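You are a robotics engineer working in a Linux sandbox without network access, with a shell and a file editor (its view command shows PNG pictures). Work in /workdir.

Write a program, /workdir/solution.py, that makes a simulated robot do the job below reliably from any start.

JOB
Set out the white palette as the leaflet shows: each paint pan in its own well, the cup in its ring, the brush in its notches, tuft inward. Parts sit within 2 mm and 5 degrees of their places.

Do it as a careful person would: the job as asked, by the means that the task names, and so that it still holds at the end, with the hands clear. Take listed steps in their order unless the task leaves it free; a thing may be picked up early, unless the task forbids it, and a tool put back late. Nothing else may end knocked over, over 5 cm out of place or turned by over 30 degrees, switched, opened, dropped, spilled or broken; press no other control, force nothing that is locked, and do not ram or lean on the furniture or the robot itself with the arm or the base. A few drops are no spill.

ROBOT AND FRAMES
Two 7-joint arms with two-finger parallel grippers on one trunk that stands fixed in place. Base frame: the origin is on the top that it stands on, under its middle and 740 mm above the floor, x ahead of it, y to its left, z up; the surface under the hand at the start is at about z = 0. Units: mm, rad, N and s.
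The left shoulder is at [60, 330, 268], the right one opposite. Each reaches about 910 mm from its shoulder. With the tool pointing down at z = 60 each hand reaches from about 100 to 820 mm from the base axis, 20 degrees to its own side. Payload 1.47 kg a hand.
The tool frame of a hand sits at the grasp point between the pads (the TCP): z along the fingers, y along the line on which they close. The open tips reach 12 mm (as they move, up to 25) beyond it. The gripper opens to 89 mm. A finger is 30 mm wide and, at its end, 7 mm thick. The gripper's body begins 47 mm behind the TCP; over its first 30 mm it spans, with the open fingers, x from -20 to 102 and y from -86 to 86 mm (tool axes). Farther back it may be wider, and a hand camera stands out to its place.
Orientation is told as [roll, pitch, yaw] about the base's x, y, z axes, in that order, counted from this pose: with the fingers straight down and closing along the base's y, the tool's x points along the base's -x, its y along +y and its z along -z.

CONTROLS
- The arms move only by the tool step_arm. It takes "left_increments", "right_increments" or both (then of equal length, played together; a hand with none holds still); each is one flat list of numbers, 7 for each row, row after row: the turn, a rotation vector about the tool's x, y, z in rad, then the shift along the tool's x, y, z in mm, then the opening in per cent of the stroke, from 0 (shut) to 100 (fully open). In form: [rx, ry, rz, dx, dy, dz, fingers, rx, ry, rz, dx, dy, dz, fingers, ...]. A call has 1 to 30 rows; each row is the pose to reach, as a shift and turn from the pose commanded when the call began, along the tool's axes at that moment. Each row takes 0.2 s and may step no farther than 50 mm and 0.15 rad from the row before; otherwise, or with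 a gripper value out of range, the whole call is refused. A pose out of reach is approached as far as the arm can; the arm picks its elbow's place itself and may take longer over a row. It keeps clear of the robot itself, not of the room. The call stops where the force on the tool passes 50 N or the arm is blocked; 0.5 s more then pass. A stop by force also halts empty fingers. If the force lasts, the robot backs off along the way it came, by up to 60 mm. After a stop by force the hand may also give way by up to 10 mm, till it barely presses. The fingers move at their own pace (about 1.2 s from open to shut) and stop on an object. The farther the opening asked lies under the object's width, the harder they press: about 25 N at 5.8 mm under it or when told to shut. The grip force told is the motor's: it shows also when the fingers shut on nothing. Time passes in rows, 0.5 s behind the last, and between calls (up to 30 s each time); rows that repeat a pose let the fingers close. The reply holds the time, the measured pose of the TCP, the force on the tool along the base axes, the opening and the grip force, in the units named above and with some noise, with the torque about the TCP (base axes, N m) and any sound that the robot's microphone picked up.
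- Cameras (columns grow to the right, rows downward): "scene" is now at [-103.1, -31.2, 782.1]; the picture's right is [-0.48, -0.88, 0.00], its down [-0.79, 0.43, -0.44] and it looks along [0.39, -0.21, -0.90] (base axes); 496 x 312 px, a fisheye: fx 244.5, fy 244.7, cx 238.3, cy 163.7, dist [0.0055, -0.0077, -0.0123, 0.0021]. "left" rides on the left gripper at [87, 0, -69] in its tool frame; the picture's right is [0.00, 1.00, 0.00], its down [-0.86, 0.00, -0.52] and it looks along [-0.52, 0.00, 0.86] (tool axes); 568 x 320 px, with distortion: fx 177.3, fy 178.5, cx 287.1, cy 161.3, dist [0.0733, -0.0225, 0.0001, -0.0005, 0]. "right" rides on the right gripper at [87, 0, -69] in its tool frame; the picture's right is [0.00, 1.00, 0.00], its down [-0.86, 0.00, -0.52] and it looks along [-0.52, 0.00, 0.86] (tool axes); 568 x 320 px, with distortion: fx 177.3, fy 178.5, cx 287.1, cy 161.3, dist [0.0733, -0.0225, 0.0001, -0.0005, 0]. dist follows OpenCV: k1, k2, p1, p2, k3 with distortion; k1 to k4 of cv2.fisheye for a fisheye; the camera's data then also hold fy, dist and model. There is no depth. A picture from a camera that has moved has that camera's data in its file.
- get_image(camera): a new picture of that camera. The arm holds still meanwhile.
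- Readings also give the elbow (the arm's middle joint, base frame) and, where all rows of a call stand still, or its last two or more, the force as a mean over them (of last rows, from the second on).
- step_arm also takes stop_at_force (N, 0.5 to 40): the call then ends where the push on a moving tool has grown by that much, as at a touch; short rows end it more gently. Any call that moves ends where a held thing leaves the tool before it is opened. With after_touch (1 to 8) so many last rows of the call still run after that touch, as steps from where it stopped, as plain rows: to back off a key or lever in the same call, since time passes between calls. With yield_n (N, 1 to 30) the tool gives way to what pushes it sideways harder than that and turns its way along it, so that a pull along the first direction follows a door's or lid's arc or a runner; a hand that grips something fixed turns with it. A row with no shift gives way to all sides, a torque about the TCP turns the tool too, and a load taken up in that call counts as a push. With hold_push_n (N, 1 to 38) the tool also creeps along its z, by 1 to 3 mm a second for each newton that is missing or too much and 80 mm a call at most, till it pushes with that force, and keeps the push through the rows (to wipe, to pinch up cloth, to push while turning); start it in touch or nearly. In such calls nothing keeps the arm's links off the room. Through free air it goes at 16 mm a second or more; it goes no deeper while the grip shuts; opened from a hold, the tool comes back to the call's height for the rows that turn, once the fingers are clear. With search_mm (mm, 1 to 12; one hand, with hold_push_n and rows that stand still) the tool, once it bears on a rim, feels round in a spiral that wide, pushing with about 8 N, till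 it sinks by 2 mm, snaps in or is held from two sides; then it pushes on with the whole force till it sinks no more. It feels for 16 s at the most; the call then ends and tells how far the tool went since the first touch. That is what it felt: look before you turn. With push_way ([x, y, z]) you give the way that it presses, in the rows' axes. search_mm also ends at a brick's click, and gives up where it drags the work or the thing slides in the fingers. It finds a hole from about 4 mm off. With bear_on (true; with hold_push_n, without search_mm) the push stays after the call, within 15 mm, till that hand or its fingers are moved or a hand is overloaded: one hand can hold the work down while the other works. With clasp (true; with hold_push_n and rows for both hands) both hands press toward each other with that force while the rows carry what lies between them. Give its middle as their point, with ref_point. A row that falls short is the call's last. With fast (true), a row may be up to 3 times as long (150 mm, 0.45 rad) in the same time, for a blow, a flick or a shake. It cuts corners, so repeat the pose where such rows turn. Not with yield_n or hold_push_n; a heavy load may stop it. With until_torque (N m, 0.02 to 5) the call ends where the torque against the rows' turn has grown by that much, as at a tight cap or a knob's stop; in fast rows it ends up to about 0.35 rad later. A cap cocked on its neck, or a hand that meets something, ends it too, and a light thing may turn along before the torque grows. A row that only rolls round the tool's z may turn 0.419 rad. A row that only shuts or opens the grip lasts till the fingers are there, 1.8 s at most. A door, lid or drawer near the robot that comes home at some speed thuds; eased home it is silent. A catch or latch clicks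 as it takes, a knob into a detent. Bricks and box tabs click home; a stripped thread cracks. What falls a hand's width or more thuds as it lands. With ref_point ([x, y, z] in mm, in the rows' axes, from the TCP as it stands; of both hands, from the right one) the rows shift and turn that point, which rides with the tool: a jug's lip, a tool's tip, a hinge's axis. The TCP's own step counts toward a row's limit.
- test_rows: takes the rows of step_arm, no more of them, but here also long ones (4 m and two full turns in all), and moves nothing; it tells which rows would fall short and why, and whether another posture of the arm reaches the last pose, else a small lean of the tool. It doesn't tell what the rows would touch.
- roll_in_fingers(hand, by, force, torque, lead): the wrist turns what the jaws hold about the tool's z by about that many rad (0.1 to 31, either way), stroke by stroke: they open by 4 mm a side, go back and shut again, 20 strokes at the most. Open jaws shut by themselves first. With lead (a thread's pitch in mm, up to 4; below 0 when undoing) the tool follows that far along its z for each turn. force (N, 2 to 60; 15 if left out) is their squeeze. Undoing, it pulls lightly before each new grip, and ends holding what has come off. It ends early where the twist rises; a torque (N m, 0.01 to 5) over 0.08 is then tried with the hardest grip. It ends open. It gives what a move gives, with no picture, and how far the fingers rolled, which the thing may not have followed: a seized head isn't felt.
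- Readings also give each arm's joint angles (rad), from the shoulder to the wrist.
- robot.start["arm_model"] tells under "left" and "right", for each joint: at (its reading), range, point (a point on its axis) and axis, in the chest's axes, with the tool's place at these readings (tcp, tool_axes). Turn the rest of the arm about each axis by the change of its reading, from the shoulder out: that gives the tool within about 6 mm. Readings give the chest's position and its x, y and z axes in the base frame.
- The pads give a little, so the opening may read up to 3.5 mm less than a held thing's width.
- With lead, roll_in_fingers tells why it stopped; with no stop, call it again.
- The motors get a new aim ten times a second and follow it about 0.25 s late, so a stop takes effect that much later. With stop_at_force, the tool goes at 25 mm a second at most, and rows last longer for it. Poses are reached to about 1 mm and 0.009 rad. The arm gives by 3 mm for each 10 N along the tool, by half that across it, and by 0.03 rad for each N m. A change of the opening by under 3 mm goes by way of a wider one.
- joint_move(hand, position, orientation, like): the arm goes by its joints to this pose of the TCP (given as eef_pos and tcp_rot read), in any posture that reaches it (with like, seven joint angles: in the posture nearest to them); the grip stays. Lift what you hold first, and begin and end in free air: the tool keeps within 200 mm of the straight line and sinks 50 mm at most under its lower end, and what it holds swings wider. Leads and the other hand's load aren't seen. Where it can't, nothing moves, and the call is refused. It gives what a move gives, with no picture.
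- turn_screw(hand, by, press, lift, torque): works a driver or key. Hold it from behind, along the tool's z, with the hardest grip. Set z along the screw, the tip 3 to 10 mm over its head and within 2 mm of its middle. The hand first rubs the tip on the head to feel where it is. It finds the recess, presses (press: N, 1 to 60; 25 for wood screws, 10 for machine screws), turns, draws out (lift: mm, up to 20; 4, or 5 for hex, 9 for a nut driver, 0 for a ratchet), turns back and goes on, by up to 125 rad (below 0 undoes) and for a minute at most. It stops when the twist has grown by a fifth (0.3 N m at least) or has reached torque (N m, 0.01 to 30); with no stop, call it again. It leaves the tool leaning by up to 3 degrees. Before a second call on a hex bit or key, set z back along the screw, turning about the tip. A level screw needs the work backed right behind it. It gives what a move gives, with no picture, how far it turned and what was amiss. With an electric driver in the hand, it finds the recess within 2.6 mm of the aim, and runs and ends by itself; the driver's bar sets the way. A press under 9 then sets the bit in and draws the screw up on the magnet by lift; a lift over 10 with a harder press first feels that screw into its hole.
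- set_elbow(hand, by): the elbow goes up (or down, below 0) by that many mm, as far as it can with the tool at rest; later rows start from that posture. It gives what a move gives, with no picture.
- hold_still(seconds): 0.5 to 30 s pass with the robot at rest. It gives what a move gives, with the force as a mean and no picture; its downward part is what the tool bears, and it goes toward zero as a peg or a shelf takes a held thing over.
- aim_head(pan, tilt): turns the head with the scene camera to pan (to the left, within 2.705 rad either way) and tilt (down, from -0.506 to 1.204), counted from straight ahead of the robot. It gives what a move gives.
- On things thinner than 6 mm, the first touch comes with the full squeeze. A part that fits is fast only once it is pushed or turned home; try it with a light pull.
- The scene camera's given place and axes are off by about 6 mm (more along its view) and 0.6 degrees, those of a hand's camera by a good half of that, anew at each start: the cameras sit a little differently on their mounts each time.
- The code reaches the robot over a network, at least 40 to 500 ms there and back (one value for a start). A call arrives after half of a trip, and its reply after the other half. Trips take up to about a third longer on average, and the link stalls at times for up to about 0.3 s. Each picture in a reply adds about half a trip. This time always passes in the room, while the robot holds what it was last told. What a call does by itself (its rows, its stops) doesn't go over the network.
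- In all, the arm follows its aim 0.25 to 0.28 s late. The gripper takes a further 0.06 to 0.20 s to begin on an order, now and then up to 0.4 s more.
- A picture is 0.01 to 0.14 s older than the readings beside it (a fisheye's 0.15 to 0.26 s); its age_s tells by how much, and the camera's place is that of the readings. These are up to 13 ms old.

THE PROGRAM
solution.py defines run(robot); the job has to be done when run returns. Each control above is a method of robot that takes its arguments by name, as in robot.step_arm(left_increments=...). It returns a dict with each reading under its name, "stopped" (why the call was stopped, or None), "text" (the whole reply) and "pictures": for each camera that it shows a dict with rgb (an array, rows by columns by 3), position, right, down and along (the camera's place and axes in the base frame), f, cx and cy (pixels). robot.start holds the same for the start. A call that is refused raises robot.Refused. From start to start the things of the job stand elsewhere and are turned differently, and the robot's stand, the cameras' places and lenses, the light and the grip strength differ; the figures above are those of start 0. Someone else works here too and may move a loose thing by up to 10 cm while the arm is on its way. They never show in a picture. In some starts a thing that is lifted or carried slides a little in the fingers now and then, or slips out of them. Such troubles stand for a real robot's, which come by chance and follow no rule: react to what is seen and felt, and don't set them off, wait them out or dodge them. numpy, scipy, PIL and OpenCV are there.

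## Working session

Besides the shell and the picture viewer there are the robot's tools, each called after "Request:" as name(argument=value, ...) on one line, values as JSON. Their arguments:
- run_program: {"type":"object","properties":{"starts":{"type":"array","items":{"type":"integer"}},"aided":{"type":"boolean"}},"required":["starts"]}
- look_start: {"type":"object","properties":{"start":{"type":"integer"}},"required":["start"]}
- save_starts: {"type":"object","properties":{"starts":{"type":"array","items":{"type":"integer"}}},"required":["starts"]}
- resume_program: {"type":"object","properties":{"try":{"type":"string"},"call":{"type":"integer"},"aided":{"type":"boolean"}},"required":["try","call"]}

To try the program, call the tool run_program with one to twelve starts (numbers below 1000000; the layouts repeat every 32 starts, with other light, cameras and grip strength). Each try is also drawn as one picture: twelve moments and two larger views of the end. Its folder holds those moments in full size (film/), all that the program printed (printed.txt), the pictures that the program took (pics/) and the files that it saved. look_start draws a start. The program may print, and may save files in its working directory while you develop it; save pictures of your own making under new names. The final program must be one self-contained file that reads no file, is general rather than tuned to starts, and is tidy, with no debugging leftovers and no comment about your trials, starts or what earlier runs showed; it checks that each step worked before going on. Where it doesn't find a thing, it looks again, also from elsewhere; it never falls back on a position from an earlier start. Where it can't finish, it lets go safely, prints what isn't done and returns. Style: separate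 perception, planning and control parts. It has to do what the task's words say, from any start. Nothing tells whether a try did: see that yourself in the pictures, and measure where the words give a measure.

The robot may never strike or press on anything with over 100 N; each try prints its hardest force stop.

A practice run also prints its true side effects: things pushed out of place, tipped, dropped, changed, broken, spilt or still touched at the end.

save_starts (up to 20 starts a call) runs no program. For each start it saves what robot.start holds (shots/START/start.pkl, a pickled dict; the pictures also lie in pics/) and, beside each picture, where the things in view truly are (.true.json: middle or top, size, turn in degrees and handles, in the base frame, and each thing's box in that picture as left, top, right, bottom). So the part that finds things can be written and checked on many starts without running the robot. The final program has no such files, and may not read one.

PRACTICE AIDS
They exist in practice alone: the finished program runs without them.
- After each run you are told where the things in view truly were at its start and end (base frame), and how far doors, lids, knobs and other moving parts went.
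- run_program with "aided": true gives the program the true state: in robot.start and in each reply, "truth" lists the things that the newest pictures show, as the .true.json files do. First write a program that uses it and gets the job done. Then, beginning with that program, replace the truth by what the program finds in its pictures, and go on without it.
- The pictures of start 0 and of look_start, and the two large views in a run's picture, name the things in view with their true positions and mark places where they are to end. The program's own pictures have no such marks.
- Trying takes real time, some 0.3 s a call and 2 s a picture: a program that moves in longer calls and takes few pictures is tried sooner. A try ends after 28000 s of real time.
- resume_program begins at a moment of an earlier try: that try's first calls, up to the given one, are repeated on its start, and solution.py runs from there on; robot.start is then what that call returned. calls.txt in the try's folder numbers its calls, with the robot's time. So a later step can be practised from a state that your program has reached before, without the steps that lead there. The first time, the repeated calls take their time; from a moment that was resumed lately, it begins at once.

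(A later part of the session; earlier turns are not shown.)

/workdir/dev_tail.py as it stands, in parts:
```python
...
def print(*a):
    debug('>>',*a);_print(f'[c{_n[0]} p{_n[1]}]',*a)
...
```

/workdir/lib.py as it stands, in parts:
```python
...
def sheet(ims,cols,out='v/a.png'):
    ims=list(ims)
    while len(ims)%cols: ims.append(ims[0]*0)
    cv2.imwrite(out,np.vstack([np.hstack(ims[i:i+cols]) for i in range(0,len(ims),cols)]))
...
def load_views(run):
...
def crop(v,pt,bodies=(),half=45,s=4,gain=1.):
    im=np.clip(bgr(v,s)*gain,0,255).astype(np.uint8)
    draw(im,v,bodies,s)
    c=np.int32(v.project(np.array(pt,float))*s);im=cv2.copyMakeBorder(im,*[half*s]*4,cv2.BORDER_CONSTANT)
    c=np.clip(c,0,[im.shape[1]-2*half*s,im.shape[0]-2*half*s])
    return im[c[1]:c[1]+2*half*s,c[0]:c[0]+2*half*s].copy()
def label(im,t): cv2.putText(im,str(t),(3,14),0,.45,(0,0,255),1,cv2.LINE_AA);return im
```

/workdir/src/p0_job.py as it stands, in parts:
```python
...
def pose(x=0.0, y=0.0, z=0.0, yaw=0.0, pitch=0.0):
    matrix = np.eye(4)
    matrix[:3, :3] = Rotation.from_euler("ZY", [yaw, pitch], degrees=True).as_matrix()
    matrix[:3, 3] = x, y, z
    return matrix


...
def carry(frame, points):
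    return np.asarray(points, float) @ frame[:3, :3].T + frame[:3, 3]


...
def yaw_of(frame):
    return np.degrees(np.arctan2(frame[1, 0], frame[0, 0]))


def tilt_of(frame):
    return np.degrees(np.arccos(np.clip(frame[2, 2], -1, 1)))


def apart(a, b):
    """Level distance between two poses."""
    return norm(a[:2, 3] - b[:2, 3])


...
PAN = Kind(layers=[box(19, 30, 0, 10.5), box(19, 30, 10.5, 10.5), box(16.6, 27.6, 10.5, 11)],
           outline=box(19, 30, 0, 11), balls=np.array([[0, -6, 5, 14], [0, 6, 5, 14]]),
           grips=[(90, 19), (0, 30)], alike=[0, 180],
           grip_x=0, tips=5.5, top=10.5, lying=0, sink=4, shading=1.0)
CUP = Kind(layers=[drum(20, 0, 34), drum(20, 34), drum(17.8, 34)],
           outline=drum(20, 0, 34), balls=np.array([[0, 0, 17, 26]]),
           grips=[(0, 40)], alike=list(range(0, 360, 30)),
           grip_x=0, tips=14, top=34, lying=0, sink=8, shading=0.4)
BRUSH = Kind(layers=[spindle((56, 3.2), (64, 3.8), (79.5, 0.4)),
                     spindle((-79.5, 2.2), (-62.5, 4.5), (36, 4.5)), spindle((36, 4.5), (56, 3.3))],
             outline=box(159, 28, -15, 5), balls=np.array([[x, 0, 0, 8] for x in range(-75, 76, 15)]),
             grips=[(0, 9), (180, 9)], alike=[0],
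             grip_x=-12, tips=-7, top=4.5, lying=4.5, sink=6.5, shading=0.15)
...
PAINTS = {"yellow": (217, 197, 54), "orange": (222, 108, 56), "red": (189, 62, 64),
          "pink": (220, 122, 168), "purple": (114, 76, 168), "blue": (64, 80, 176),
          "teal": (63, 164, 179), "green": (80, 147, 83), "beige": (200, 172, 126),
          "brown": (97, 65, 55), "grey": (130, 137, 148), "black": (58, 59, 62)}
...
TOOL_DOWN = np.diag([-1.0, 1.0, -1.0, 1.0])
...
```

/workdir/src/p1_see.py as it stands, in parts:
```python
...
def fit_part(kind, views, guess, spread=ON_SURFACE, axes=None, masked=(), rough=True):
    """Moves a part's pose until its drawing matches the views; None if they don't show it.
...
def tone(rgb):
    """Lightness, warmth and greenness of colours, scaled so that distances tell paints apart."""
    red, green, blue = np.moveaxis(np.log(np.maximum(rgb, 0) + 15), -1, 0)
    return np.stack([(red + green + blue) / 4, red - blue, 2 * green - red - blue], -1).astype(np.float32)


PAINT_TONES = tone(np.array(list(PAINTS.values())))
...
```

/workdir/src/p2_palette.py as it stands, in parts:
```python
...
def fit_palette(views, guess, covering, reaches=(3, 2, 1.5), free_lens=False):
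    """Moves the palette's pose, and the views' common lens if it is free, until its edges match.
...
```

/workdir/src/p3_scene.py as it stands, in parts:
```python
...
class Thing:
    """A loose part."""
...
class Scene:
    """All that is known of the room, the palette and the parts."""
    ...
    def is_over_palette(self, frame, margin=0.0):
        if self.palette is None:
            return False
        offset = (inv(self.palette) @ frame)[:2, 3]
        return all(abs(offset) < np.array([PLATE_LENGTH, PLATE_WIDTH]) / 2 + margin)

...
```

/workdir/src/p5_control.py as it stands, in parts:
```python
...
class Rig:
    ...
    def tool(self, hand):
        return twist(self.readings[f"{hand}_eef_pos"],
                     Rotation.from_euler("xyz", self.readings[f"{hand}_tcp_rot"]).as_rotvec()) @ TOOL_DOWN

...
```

View /workdir/v/a.png

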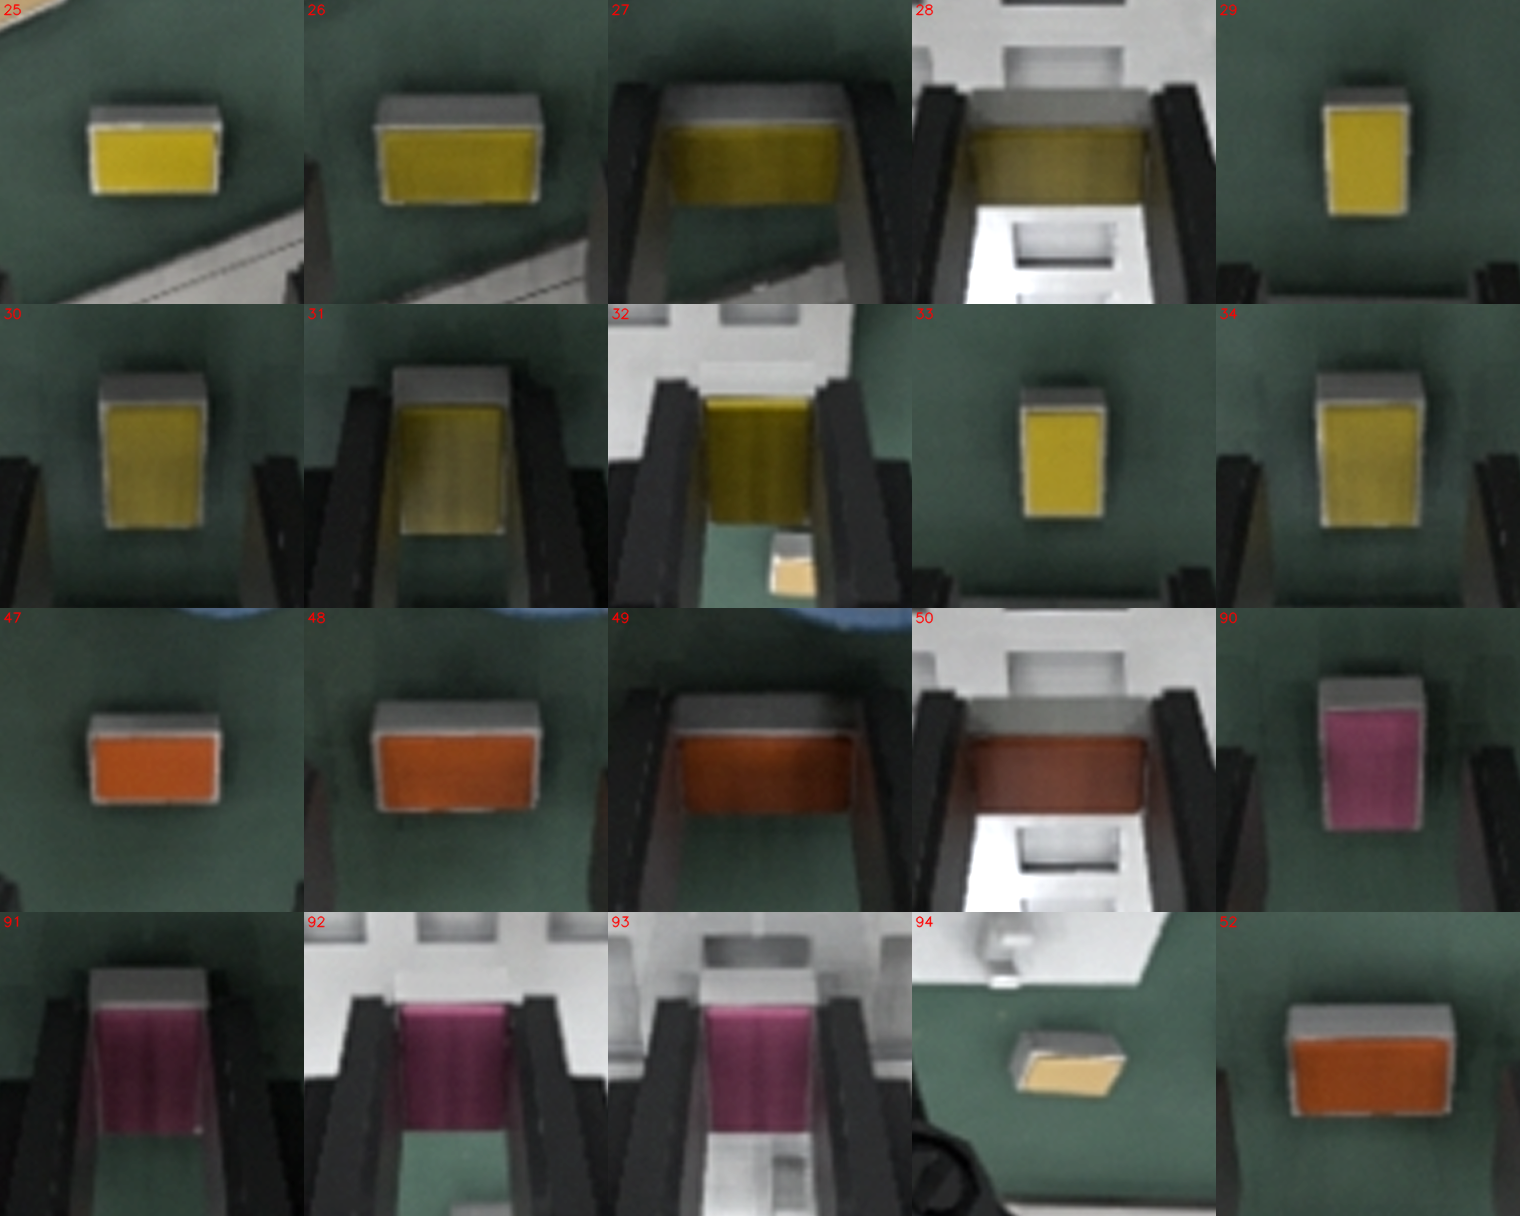

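```bash
cd /workdir; cat > t2.py <<'EOF'
from lib import *
run=sys.argv[1];L=load_views(run)
R={}
for i,l in enumerate(L):
    v=l['v']
    if l['held'] is None or l['palette'] is None: continue
    sc=Scene();sc.palette=l['palette'];sc.seated=l['seated'];sc.things=[Thing({'pan':PAN,'cup':CUP,'brush':BRUSH}[k],p) for k,p,_ in l['things']]
    if not sc.is_over_palette(v.tool@l['held']) or v.tool[2,3]<50: continue
    f=fit_palette([v],sc.palette,sc.covering)
    loc=(inv(L[22]['palette'])@v.tool@l['held'])[:3,3]*[1,1,0]
    e=carry(f.pose,loc)-carry(L[22]['palette'],loc);yw=yaw_of(v.tool@TOOL_DOWN)
    R.setdefault(l['cam'],[]).append((i,yw,v.tool[2,3],tilt_of(v.tool@TOOL_DOWN),*e[:2],yaw_of(f.pose),f.outline,f.wells,f.doubt,*loc[:2]))
for h,r in R.items():
    r=np.array(r);print(h);_,k=np.unique(np.c_[r[:,1]//20,r[:,2]//20,r[:,10:]//10],axis=0,return_index=True);print(r[k])
    A=np.vstack([np.hstack([np.eye(2),pose(yaw=y)[:2,:2]]) for y in r[k,1]]);x=np.linalg.lstsq(A,r[k,4:6].ravel(),rcond=None)[0];print('truth off, bias',x,'rms',(A@x-r[k,4:6].ravel()).std())
EOF
python t2.py 008_start0; python t2.py 008_start1; head -1 runs/008_start1/debug.txt
```

```text
right
[[ 133.    -91.27   57.4     0.54   -1.07   -0.74  -91.39    1.      0.89    0.04   53.94    0.15]
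 [ 179.    -91.21   98.2    11.86    0.51   -0.78  -91.45    1.      0.97    0.07 -110.89  -49.39]
 [  28.    -91.27   97.1     0.13    0.5    -1.2   -91.64    1.      0.98    0.06 -110.92    0.53]
 [  50.    -91.67   97.1     0.11    0.17   -0.91  -91.48    1.      0.99    0.06  -77.5    -0.59]
 [  57.    -91.33   96.5     0.16    0.31   -0.9   -91.49    1.      0.99    0.06  -78.37    0.07]
 [  75.    -91.5    96.8     0.16   -0.16   -1.    -91.42    1.      1.      0.04  -44.87    0.72]
 [ 132.    -90.87   97.5     0.31   -1.01   -0.94  -91.4     1.      0.93    0.04   53.69   -0.79]
 [ 172.    -91.27  100.3    11.98    0.45   -0.64  -91.44    1.      0.97    0.07 -110.71  -49.65]
 [ 335.    -90.81  101.      0.11    0.02   -1.3   -91.4     1.      0.99    0.04  -41.75   52.04]
 [  93.     -1.09   56.9     0.29   -0.31   -0.9   -91.41    0.82    0.9     0.04  -12.99   -0.81]
 [  32.     -1.38   97.3     0.23    0.4    -1.17  -91.39    1.      0.92    0.04 -111.19    0.53]
 [ 215.     -1.49   98.2     0.33    0.1    -0.59  -91.38    1.      0.91    0.05  -45.61  -50.45]
 [ 239.     -1.43   98.2     0.16   -0.36   -0.7   -91.39    1.      0.92    0.05  -11.71  -51.17]
 [  92.     -1.6    98.4     0.29   -0.52   -0.91  -91.39    1.      0.93    0.04  -12.19   -1.56]
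 [  98.     88.52   98.8    12.03   -0.47   -1.19  -91.39    1.      0.82    0.03   21.76   -1.17]
 [ 145.     88.58   97.8     0.29   -0.91   -1.17  -91.35    1.      0.82    0.06   55.22   -0.86]
 [ 243.    178.76   96.8     0.11   -0.27   -0.82  -91.41    1.      0.89    0.04  -11.31  -50.31]]
truth off, bias [-0.23 -0.99 -0.03  0.19] rms 0.37085814001426803
left
[[ 106.    -90.99   98.2     0.16   -0.34   -0.31  -90.81    1.      0.96    0.03   19.67   -0.43]
 [ 102.    -91.33   97.6     0.21   -0.34   -0.14  -90.82    1.      0.95    0.03   21.13   -1.12]
 [ 115.    -90.99   98.1     0.29   -0.36   -0.35  -90.83    1.      0.92    0.04   20.6     0.09]
 [ 165.     -1.6    99.9    12.2     0.72    0.39  -90.78    1.      0.91    0.04 -112.08  -49.05]
 [ 194.     -1.43   98.1     0.16    0.46   -0.01  -90.76    1.      0.88    0.05  -78.58  -49.73]
 [ 274.     -0.8    98.1     0.29   -0.56   -0.22  -90.81    1.      0.93    0.05   53.78  -51.39]
 [ 302.     -0.69  108.7     0.18   -0.84   -0.37  -90.86    1.      1.      0.05  103.41  -26.22]
 [ 111.     89.38   54.9     0.13    0.46   -0.37  -90.81    1.      0.77    0.04   19.92   -0.43]
 [ 120.     89.5    57.1     0.11    0.03   -0.32  -90.81    1.      0.81    0.05   20.65    0.47]
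 [ 319.     89.32   69.7     0.13   -0.36   -1.33  -90.78    1.      0.73    0.14  103.21  -25.16]
 [ 119.     88.98   98.7     0.11    0.02   -0.59  -90.78    1.      0.83    0.06   19.97   -0.73]
 [ 110.     88.87   97.3     0.11    0.08   -0.34  -90.81    1.      0.83    0.05   20.42   -0.28]
 [ 278.     89.32   98.7     0.36   -0.03    0.13  -90.75    1.      0.82    0.06   52.96  -51.83]
 [ 314.     89.21  109.3     0.26   -0.29    0.06  -90.73    1.      0.75    0.13  104.93  -26.66]
 [ 306.    119.    108.8     0.31   -0.57   -0.14  -90.84    1.      0.59    0.12  103.53  -26.13]
 [ 270.    178.99   55.8     0.06   -0.31    0.41  -90.79    1.      0.89    0.03   52.9   -51.19]
 [ 263.    178.71   97.      0.21   -0.47    0.38  -90.83    0.89    0.88    0.04   20.53  -50.73]
 [ 269.    179.51   98.3     0.11   -0.41    0.3   -90.83    1.      0.88    0.04   52.78  -52.  ]]
truth off, bias [-0.21 -0.15  0.   -0.15] rms 0.3912438893027737
right
[[ 204.    -90.81   56.      0.29   -0.19    0.4   178.99    0.8     0.89    0.05  -45.92  -50.38]
 [ 157.    -90.99   98.2     0.31   -0.19    0.12  178.95    0.75    0.92    0.05 -112.61  -50.46]
 [  25.    -90.99   97.6     0.17   -0.16    0.22  179.1     0.8     0.88    0.03 -112.13   -0.35]
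 [ 165.    -90.81   97.8     0.11   -0.15    0.17  179.04    0.69    0.89    0.05  -79.1   -50.51]
 [ 167.    -90.87   97.      0.16    0.07    0.57  179.03    0.69    0.93    0.05  -78.72  -49.34]
 [  49.    -91.27   97.7     0.     -0.01    0.18  179.01    0.73    0.92    0.04  -78.32   -0.45]
 [ 203.    -91.21   98.3     0.26   -0.05    0.19  179.01    1.      0.91    0.05  -45.51  -50.01]
 [ 208.    -91.21   97.5     0.11   -0.15    0.1   178.96    0.91    0.92    0.05  -45.76  -49.56]
 [  82.    -91.62   97.1     0.23   -0.28   -0.07  179.11    0.88    0.93    0.04   20.98   -0.24]
 [  86.    -91.1    97.9     0.26   -0.22    0.06  179.1     0.88    0.96    0.04   21.02    0.  ]
 [ 166.    -89.73  224.8    11.23    0.02   -0.28  179.12    1.      0.93    0.07    0.84  -47.4 ]
 [ 153.     -0.8    95.9     0.11   -0.1    -0.03  179.25    1.      0.99    0.05 -110.86  -51.31]
 [ 214.     -1.2    98.      0.26   -0.29   -0.04  179.15    1.      0.9     0.04  -12.64  -50.64]
 [ 222.     -0.92   97.      0.     -0.46   -0.05  179.18    1.      0.9     0.04  -12.83  -49.81]
 [ 248.     -0.97   97.6     0.11   -0.22   -0.2   179.15    1.      0.86    0.07   53.16  -50.74]
 [ 199.     89.09   99.2    12.09   -0.05   -0.21  179.12    1.      0.81    0.03  -45.94  -50.24]
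 [ 234.    179.11   97.3     0.11    0.23    0.23  179.03    1.      0.85    0.04  -12.96  -50.  ]
 [ 242.    178.99   97.7     0.     -0.08    0.21  179.06    1.      0.93    0.04  -13.18  -49.41]]
truth off, bias [-0.07  0.01 -0.16 -0.08] rms 0.14970309362305295
left
[[  67.    -91.1    56.      0.29   -0.29    0.57  178.6     0.89    0.91    0.03  -46.12   -0.83]
 [  66.    -91.62   97.7     0.16   -0.08    0.67  178.54    0.88    0.94    0.04  -46.87   -1.66]
 [ 308.    -31.28   73.7    11.92   -0.36    0.2   178.55    1.      0.76    0.12  101.93  -25.06]
 [ 283.    -31.51  109.8     0.16   -0.6     0.77  178.64    1.      0.8     0.14  101.81  -27.2 ]
 [ 137.     -1.2    97.8     0.11   -0.71    0.75  178.63    1.      0.96    0.05 -111.53  -49.72]
 [  78.     -1.2    98.2     0.11   -0.55    0.54  178.69    1.      0.85    0.03   18.86   -0.45]
 [ 252.     -1.32   97.6     0.11   -0.62    0.73  178.63    1.      0.86    0.04   51.79  -51.38]
 [ 110.     -0.97   98.      0.     -0.39    0.75  178.67    1.      0.8     0.04   50.85   -0.34]
 [ 114.     -1.09   98.      0.21   -0.57    0.67  178.67    1.      0.84    0.04   50.76    0.26]
 [ 161.     88.69   96.8     0.29   -1.      0.29  178.64    1.      0.86    0.04  -80.16  -49.66]
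 [ 314.    178.42   61.4     0.26   -0.31   -0.27  178.71    1.      0.89    0.05  -41.6    51.91]
 [ 256.    178.48   97.6     0.17   -0.69    0.05  178.64    1.      0.84    0.05   51.59  -51.83]
 [ 102.    178.48   97.7     0.11   -0.47   -0.03  178.62    1.      0.93    0.04   52.41    2.09]
 [ 313.    178.53  100.7     0.21   -0.48    0.07  178.62    1.      0.95    0.05  -43.98   50.37]
 [ 279.    178.59  109.9     0.     -0.56   -0.16  178.69    1.      0.81    0.04  104.01  -25.02]]
truth off, bias [-0.55  0.32 -0.08  0.35] rms 0.1499865140780762
[c45 p18] POSTURE right 0.36
```

```bash
cd /workdir; cat > t3.py <<'EOF'
from lib import *
run=sys.argv[1];L=load_views(run);K={'pan':PAN,'cup':CUP,'brush':BRUSH}
rows=[]
for i in range(22,len(L)-1):
    a,b=L[i],L[i+1]
    if a['held'] is not None or b['held'] is not None or a['cam']!=b['cam'] or apart(a['v'].tool,b['v'].tool)>8 or not 15<a['v'].tool[2,3]-b['v'].tool[2,3]<45: continue
    k,p,_=min(a['things'],key=lambda t:apart(t[1],a['v'].tool))
    if k!='pan':continue
    fa,fb=[fit_part(PAN,[l['v']],p) for l in(a,b)]
    Y=pose(yaw=yaw_of(a['v'].tool@TOOL_DOWN))[:2,:2]
    prev=L[i-1];pd=None
    if prev['held'] is not None: pd=yaw_of(inv(prev['v'].tool@prev['held'])@prev['v'].tool@TOOL_DOWN)+yaw_of(p)
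    rows.append((i,a['cam'],round(yaw_of(a['v'].tool@TOOL_DOWN)),None if pd is None else round(pd),round(yaw_of(inv(p)@a['v'].tool@TOOL_DOWN))%180,list(PAINTS)[norm(PAINT_TONES-tone(fa.colours[2]),axis=1).argmin()],'hover-prior',(fa.pose-p)[:2,3]@Y,'low-hover',(fb.pose-fa.pose)[:2,3]@Y,round(fa.score,2),round(fb.score,2),fa.colours[1].round(),fb.colours[1].round()))
for r in rows:
    if r[3] is not None: print(*r)
EOF
python t3.py 008_start0 > /tmp/a & python t3.py 008_start1 | head -50; wait; echo; head -45 /tmp/a
```

```text
26 left 0 90 0 yellow hover-prior [0.   0.14] low-hover [ 0.72 -0.15] 0.97 0.93 [157. 154. 134.] [116. 111.  74.]
79 right -90 -180 90 purple hover-prior [-0.29 -0.32] low-hover [ 0.19 -0.16] 0.95 0.91 [168. 169. 170.] [116. 115. 122.]
83 right -90 270 90 purple hover-prior [ 0.73 -0.24] low-hover [ 0.3  -0.05] 0.96 0.91 [172. 171. 172.] [119. 120. 124.]
87 right -90 270 90 purple hover-prior [-0.02 -0.3 ] low-hover [0.27 0.03] 0.95 0.91 [165. 166. 168.] [124. 125. 129.]
91 right -90 -90 90 purple hover-prior [-0.27  0.15] low-hover [0.18 0.01] 0.97 0.91 [167. 167. 169.] [115. 115. 122.]
95 right -90 -90 90 purple hover-prior [ 0.94 -0.35] low-hover [-0.01  0.34] 0.97 0.93 [158. 160. 162.] [101. 101. 106.]
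99 left 120 210 0 blue hover-prior [-1.37  0.83] low-hover [-0.08 -0.09] 0.93 0.77 [154. 159. 171.] [114. 118. 131.]
103 left 180 180 0 blue hover-prior [0.86 0.45] low-hover [-0.2   0.03] 0.92 0.87 [156. 162. 167.] [112. 118. 123.]
107 left 180 180 0 blue hover-prior [-0.08  0.23] low-hover [-0.09  0.17] 0.92 0.86 [149. 155. 162.] [116. 121. 124.]
111 left 180 0 0 blue hover-prior [-0.8   0.29] low-hover [-0.2   0.11] 0.91 0.85 [147. 153. 160.] [120. 126. 131.]
115 left 180 0 0 blue hover-prior [-0.38  0.37] low-hover [-0.29 -0.25] 0.93 0.85 [158. 164. 170.] [107. 112. 116.]
119 left 180 180 0 blue hover-prior [0.27 0.48] low-hover [-0.12  0.03] 0.9 0.86 [148. 157. 160.] [106. 112. 118.]
123 left 180 0 0 blue hover-prior [-0.66  0.3 ] low-hover [-0.21 -0.09] 0.91 0.86 [158. 164. 169.] [113. 118. 122.]
127 left 180 180 0 blue hover-prior [0.52 0.19] low-hover [-0.19  0.28] 0.94 0.87 [152. 160. 169.] [114. 120. 125.]
131 left 135 315 0 teal hover-prior [ 0.02 -1.02] low-hover [ 0.43 -0.07] 0.94 0.81 [151. 161. 162.] [104. 114. 115.]
138 right -90 0 90 teal hover-prior [0.24 2.56] low-hover [-8.89 -7.52] 0.97 0.98 [156. 160. 159.] [62. 77. 69.]
154 right -90 360 90 teal hover-prior [ 0.2  -1.06] low-hover [0.06 0.04] 0.97 0.91 [150. 152. 149.] [100. 109. 107.]
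158 left 148 148 90 green hover-prior [-0.57  1.13] low-hover [1.29 0.32] 0.89 0.83 [148. 158. 153.] [81. 93. 83.]
162 right -90 270 90 green hover-prior [-0.8  -0.01] low-hover [-0.15 -0.08] 0.96 0.92 [160. 160. 156.] [113. 119. 114.]
170 right -90 -90 90 green hover-prior [ 0.12 -0.1 ] low-hover [ 0.13 -0.13] 0.95 0.89 [148. 153. 147.] [105. 112. 105.]
174 right -90 270 90 green hover-prior [0.39 0.07] low-hover [ 0.14 -0.27] 0.96 0.91 [150. 153. 148.] [114. 120. 116.]
178 right -90 -90 90 green hover-prior [ 0.05 -0.61] low-hover [ 0.51 -0.16] 0.96 0.91 [144. 147. 142.] [102. 111. 103.]
184 right -90 270 90 green hover-prior [-0.49 -0.09] low-hover [-0.46  0.02] 0.96 0.92 [159. 161. 157.] [122. 126. 121.]
188 right -90 270 90 green hover-prior [-0.08  0.39] low-hover [ 0.34 -0.2 ] 0.96 0.9 [159. 162. 158.] [107. 114. 108.]
192 right -90 270 90 green hover-prior [-0.13  0.04] low-hover [0.01 0.06] 0.96 0.94 [161. 164. 159.] [113. 118. 113.]
196 right -111 249 90 beige hover-prior [ 0.26 -0.11] low-hover [-0.2  -0.29] 0.99 0.94 [171. 167. 159.] [128. 126. 120.]
200 right -90 270 90 beige hover-prior [ 0.08 -0.21] low-hover [-0.06 -0.05] 0.99 0.93 [163. 159. 150.] [113. 111. 103.]
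205 right -90 270 90 beige hover-prior [0.03 0.19] low-hover [-0.02 -0.11] 0.99 0.92 [163. 157. 150.] [105. 103.  96.]
215 right 180 180 0 brown hover-prior [-0.77  0.39] low-hover [-0.64  0.02] 0.96 0.88 [182. 187. 186.] [121. 122. 121.]
219 right 180 180 0 brown hover-prior [0.37 0.47] low-hover [-0.06 -0.12] 0.87 0.88 [176. 176. 174.] [129. 130. 128.]
223 right -180 180 0 brown hover-prior [0.46 0.46] low-hover [-0.24 -0.07] 0.96 0.87 [179. 181. 178.] [124. 126. 124.]
227 right -180 180 0 brown hover-prior [0.65 0.54] low-hover [-1.   -0.08] 0.9 0.88 [166. 169. 167.] [122. 125. 124.]
231 right -180 180 0 brown hover-prior [1.09 0.98] low-hover [-0.62 -0.03] 0.93 0.88 [186. 188. 188.] [126. 130. 127.]
235 right -180 0 0 brown hover-prior [-1.57  0.33] low-hover [-0.28  0.21] 0.9 0.87 [180. 181. 178.] [132. 134. 134.]
239 right 180 180 0 brown hover-prior [0.49 0.41] low-hover [-0.72  0.06] 0.93 0.84 [183. 185. 184.] [113. 115. 112.]
243 right 30 -150 0 grey hover-prior [ 0.49 -0.34] low-hover [ 1.12 -0.11] 0.95 0.89 [174. 172. 172.] [82. 87. 87.]
249 left 0 180 0 black hover-prior [-0.73  0.17] low-hover [ 0.63 -0.05] 0.94 0.92 [140. 145. 144.] [104. 107. 107.]
253 left 0 180 0 black hover-prior [-0.39  0.77] low-hover [ 0.85 -0.23] 0.94 0.94 [141. 146. 145.] [73. 77. 74.]
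257 left 0 0 0 black hover-prior [-0.53 -0.16] low-hover [0.55 0.1 ] 0.95 0.94 [139. 144. 143.] [79. 82. 81.]
261 left 0 0 0 black hover-prior [-0.16  0.37] low-hover [ 0.01 -0.12] 0.93 0.93 [123. 128. 126.] [87. 92. 90.]
265 left 0 0 0 black hover-prior [-0.59  0.23] low-hover [ 0.76 -0.18] 0.93 0.93 [159. 163. 163.] [70. 75. 72.]
272 left 0 180 0 black hover-prior [-0.26 -0.22] low-hover [ 0.76 -0.09] 0.93 0.94 [135. 139. 137.] [75. 79. 77.]

29 right -90 0 90 yellow hover-prior [ 0.53 -0.89] low-hover [ 0.07 -0.19] 0.98 0.95 [182. 176. 163.] [120. 119. 102.]
33 right -90 270 90 yellow hover-prior [-0.08 -0.8 ] low-hover [-0.26 -0.16] 0.98 0.94 [165. 160. 151.] [131. 128. 113.]
51 right 0 0 0 orange hover-prior [-1.11 -0.94] low-hover [1.01 0.15] 0.97 0.95 [183. 165. 162.] [117.  87.  74.]
58 right 0 0 0 orange hover-prior [-0.99 -0.75] low-hover [ 1.21 -0.02] 0.97 0.94 [196. 177. 176.] [124.  94.  78.]
99 left 0 0 0 purple hover-prior [-0.1  -0.08] low-hover [0.53 0.12] 0.97 0.93 [153. 155. 157.] [ 91.  91. 106.]
103 left 0 0 0 purple hover-prior [-0.82 -0.22] low-hover [0.37 0.04] 0.93 0.95 [154. 156. 158.] [73. 72. 88.]
107 left 0 0 0 purple hover-prior [-0.12  0.45] low-hover [0.74 0.15] 0.95 0.93 [143. 145. 149.] [ 90.  90. 104.]
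112 left 0 0 0 purple hover-prior [-2.17  1.29] low-hover [ 0.67 -0.13] 0.97 0.94 [154. 154. 158.] [ 88.  88. 100.]
116 left 0 0 0 purple hover-prior [-0.64  0.15] low-hover [ 0.97 -0.  ] 0.98 0.94 [168. 172. 169.] [ 83.  82. 100.]
121 left 0 0 0 purple hover-prior [-0.7   0.15] low-hover [0.43 0.01] 0.93 0.95 [157. 161. 163.] [ 89.  90. 102.]
125 left 0 0 0 purple hover-prior [0.03 0.05] low-hover [0.98 0.24] 0.96 0.95 [155. 156. 157.] [80. 81. 92.]
129 right 177 177 0 blue hover-prior [-0.25 -0.29] low-hover [0.25 0.11] 0.9 0.85 [150. 153. 156.] [ 97. 103. 109.]
134 right -180 -180 0 blue hover-prior [-0.12  0.61] low-hover [-0.22 -0.12] 0.91 0.9 [131. 134. 132.] [106. 109. 108.]
138 right 180 180 0 blue hover-prior [0.12 0.3 ] low-hover [-0.5   0.02] 0.91 0.85 [141. 142. 143.] [105. 109. 110.]
142 right 180 180 0 blue hover-prior [0.68 0.23] low-hover [-0.25  0.19] 0.92 0.85 [148. 149. 150.] [112. 116. 119.]
146 right -180 -180 0 blue hover-prior [0.05 0.05] low-hover [-0.21  0.08] 0.9 0.9 [119. 123. 123.] [103. 106. 107.]
150 right 180 180 0 blue hover-prior [0.33 0.68] low-hover [-0.16  0.03] 0.92 0.89 [132. 134. 133.] [106. 108. 109.]
154 right 180 180 0 blue hover-prior [0.51 0.51] low-hover [-0.27  0.04] 0.9 0.85 [143. 143. 145.] [125. 129. 131.]
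158 right 180 180 0 blue hover-prior [0.1 0.1] low-hover [-0.03 -0.14] 0.91 0.91 [122. 125. 126.] [84. 86. 86.]
162 left 63 153 90 teal hover-prior [0.45 0.22] low-hover [0.79 0.04] 0.98 0.95 [161. 159. 159.] [106. 112. 112.]
166 right 0 -90 0 teal hover-prior [-0.63  0.32] low-hover [ 0.94 -0.08] 0.95 0.95 [142. 158. 160.] [63. 93. 95.]
173 right 1 0 0 teal hover-prior [-0.46 -0.72] low-hover [0.22 0.29] 0.95 0.95 [131. 161. 165.] [ 67.  97. 100.]
180 right 0 360 0 teal hover-prior [-0.18 -0.67] low-hover [ 0.34 -0.12] 0.95 0.96 [133. 161. 165.] [ 72. 101. 106.]
187 right 0 0 0 teal hover-prior [-0.23 -0.91] low-hover [0.45 0.03] 0.95 0.94 [128. 156. 162.] [72. 97. 98.]
191 left -153 297 90 green hover-prior [-1.09 -0.7 ] low-hover [-0.72  0.17] 0.94 0.88 [169. 168. 171.] [115. 118. 115.]
195 left 90 90 90 green hover-prior [1.89 0.79] low-hover [ 1.15 -0.39] 0.95 0.94 [160. 159. 161.] [82. 92. 84.]
240 right -90 270 90 brown hover-prior [ 0.13 -0.94] low-hover [-3.56 -0.07] 0.92 0.78 [163. 159. 156.] [97. 97. 94.]
244 right -90 270 90 brown hover-prior [-0.64 -0.87] low-hover [ 1.52 -0.09] 0.92 0.85 [161. 159. 157.] [87. 85. 83.]
248 right -90 -90 90 brown hover-prior [ 2.51 -0.87] low-hover [-0.25 -0.35] 0.92 0.88 [162. 162. 160.] [108. 108. 104.]
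252 right -90 270 90 brown hover-prior [ 0.3  -1.01] low-hover [0.25 0.19] 0.94 0.88 [164. 163. 163.] [111. 109. 106.]
256 right -90 270 90 brown hover-prior [-1.14 -1.09] low-hover [-0.16  0.01] 0.92 0.88 [173. 173. 171.] [103. 102. 100.]
260 left -35 145 90 grey hover-prior [-0.62  1.35] low-hover [2.02 0.19] 0.96 0.87 [180. 181. 179.] [95. 99. 99.]
271 left 90 90 90 black hover-prior [0.55 0.34] low-hover [0.47 0.22] 0.93 0.96 [146. 147. 147.] [72. 75. 73.]
275 left -180 90 0 black hover-prior [0.05 0.26] low-hover [-0.39  0.25] 0.95 0.95 [169. 170. 167.] [118. 120. 117.]
279 left -180 180 0 black hover-prior [ 0.39 -0.6 ] low-hover [-0.53  0.06] 0.97 0.95 [169. 171. 167.] [116. 118. 114.]
283 left -180 180 0 black hover-prior [ 0.42 -0.71] low-hover [-0.44  0.2 ] 0.97 0.94 [165. 167. 164.] [107. 110. 108.]
287 left 180 180 0 black hover-prior [ 1.43 -0.17] low-hover [-0.52 -0.09] 0.95 0.95 [157. 159. 158.] [127. 129. 127.]
291 left -180 180 0 black hover-prior [ 0.04 -0.36] low-hover [-0.58  0.32] 0.97 0.94 [172. 172. 170.] [106. 108. 105.]
295 left -180 180 0 black hover-prior [ 0.55 -0.26] low-hover [-0.26 -0.28] 0.93 0.95 [154. 156. 153.] [122. 125. 123.]
```

```bash
cd /workdir; cat > t4.py <<'EOF'
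from lib import *
def kind_of(l): return {24:PAN,112:CUP}.get(len(l['load'][0]),BRUSH)
def region(v,kind,held,spread=(5,0,0,0,0,0)):
    g=v.tool@held;ac=v.tool[:3,1];axes=pose(yaw=np.degrees(np.arctan2(-ac[0],ac[1])))
    f=fit_part(kind,[v],g,spread,axes,rough=False);return ((f.pose-g)[:3,3]@axes[:3,:3])[0],f.score
if __name__=='__main__':
  ims=[]
  for run in sys.argv[1:]:
    L=load_views(run);o={}
    for i,l in enumerate(L):
        if l['held'] is None: continue
        k=kind_of(l);x,sc=region(l['v'],k,l['held'])
        if L[i-1]['held'] is None: key=(i,{PAN:'pan',CUP:'cup',BRUSH:'brush'}[k])
        o.setdefault(key,[]).append(round(float(x),1))
        if k is not PAN and (k is BRUSH or len(ims)<9 or i>305 and run[-1]=='1'): ims.append(label(crop(l['v'],(l['v'].tool@l['held'])[:3,3],[],75,2,1.3),i))
    print(*[f'{k[0]}{k[1]}{v}' for k,v in o.items()])
  sheet(ims[:20],5)
EOF
python t4.py 008_start0 008_start1
```

```text
27pan[1.1, -0.0] 31pan[1.7, 0.1] 49pan[1.4, 0.1] 56pan[0.4, 0.1] 74pan[0.3, -0.6] 91pan[0.4, -0.2, -0.1] 97pan[-0.7, -0.8] 101pan[0.4, -1.1] 105pan[0.8, -0.6] 109pan[-0.1, -0.7, 0.4] 114pan[0.3, -1.4] 118pan[0.6, -0.1, 1.3] 123pan[1.4, -0.4] 127pan[-0.0, -1.2] 131pan[-0.5, -1.2, -0.9] 136pan[-2.4, 0.5] 140pan[-2.5, 1.1] 144pan[1.8, -1.2] 148pan[2.2, -1.5] 152pan[-0.1, -1.1] 156pan[0.0, -0.3] 160pan[-0.0, -0.3] 164pan[0.5, -1.4] 171pan[-0.0, -0.2] 178pan[0.4, 1.0] 185pan[0.3, 0.1] 189pan[0.3, -0.8] 193pan[0.3, -0.2] 214pan[2.2, -1.0] 238pan[0.4, -1.1] 242pan[1.1, 0.1] 246pan[-3.1, 1.4] 250pan[0.1, -1.8] 254pan[-0.3, 1.0] 258pan[0.1, -0.7] 262pan[3.7, 2.1] 268pan[0.7, 0.5, 1.5] 273pan[0.2, -1.2] 277pan[0.0, -0.0] 281pan[0.5, -0.4] 285pan[0.3, -0.0] 289pan[0.2, 0.1] 293pan[0.4, 0.3] 297pan[0.2, -0.1] 301cup[0.1, 1.9] 305cup[0.7, 1.1] 309cup[1.2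, 2.7] 313cup[0.9, 1.0] 317cup[0.7, 0.8, 0.5] 322cup[0.8, 0.5] 326cup[0.9, -0.9] 330cup[0.3, -0.4] 334brush[0.7, 1.5]
24pan[1.5, 1.6] 48pan[1.2, 0.5] 65pan[0.6, 0.3, -0.6] 77pan[-3.3, 0.9] 81pan[1.2, -0.2] 85pan[1.3, 0.0] 89pan[1.2, 1.4] 93pan[1.4, 0.4] 97pan[1.6, 0.9] 101pan[2.1, -0.1] 105pan[-0.2, -0.5] 109pan[0.4, 0.4] 113pan[0.2, 0.1] 117pan[-0.2, -0.4] 121pan[0.1, 0.1] 125pan[0.2, 0.0] 129pan[0.2, -0.1] 136pan[0.3, 3.6] 152pan[0.6, 0.6] 156pan[1.5, -0.4] 160pan[0.5, -1.1] 164pan[2.0, -0.7, 1.5, -0.5, 0.9, -0.4] 172pan[1.1, -0.3] 176pan[1.5, -0.5] 180pan[1.1, -1.6, 0.3, -0.6] 186pan[1.8, 0.1] 190pan[1.6, -0.2] 194pan[1.7, -0.8] 198pan[-4.2, -0.6] 202pan[3.4, -0.6, 0.9] 207pan[1.6, 0.4, 0.7] 213pan[2.1, 0.6] 217pan[-3.5, 1.0] 221pan[-3.3, 0.6] 225pan[-3.7, 0.3] 229pan[-3.1, 1.3] 233pan[-0.6, -0.3] 237pan[-2.9, 0.8] 241pan[-2.7, 1.0] 247pan[1.2, 0.5] 251pan[0.9, -0.9] 255pan[0.0, -0.5] 259pan[0.8, -0.9] 263pan[-0.0, -1.7] 270pan[0.6, -0.6] 274pan[-0.0, -0.8] 278cup[1.1, 0.6] 282cup[0.7, -0.1] 286cup[0.7, -2.3] 290cup[-0.1, -0.8] 294cup[-0.4, 0.1] 298cup[-0.5, -1.2] 302cup[0.4, 0.1] 306cup[0.2, 0.1, 1.0] 312brush[0.7, 1.3, 1.2]
```

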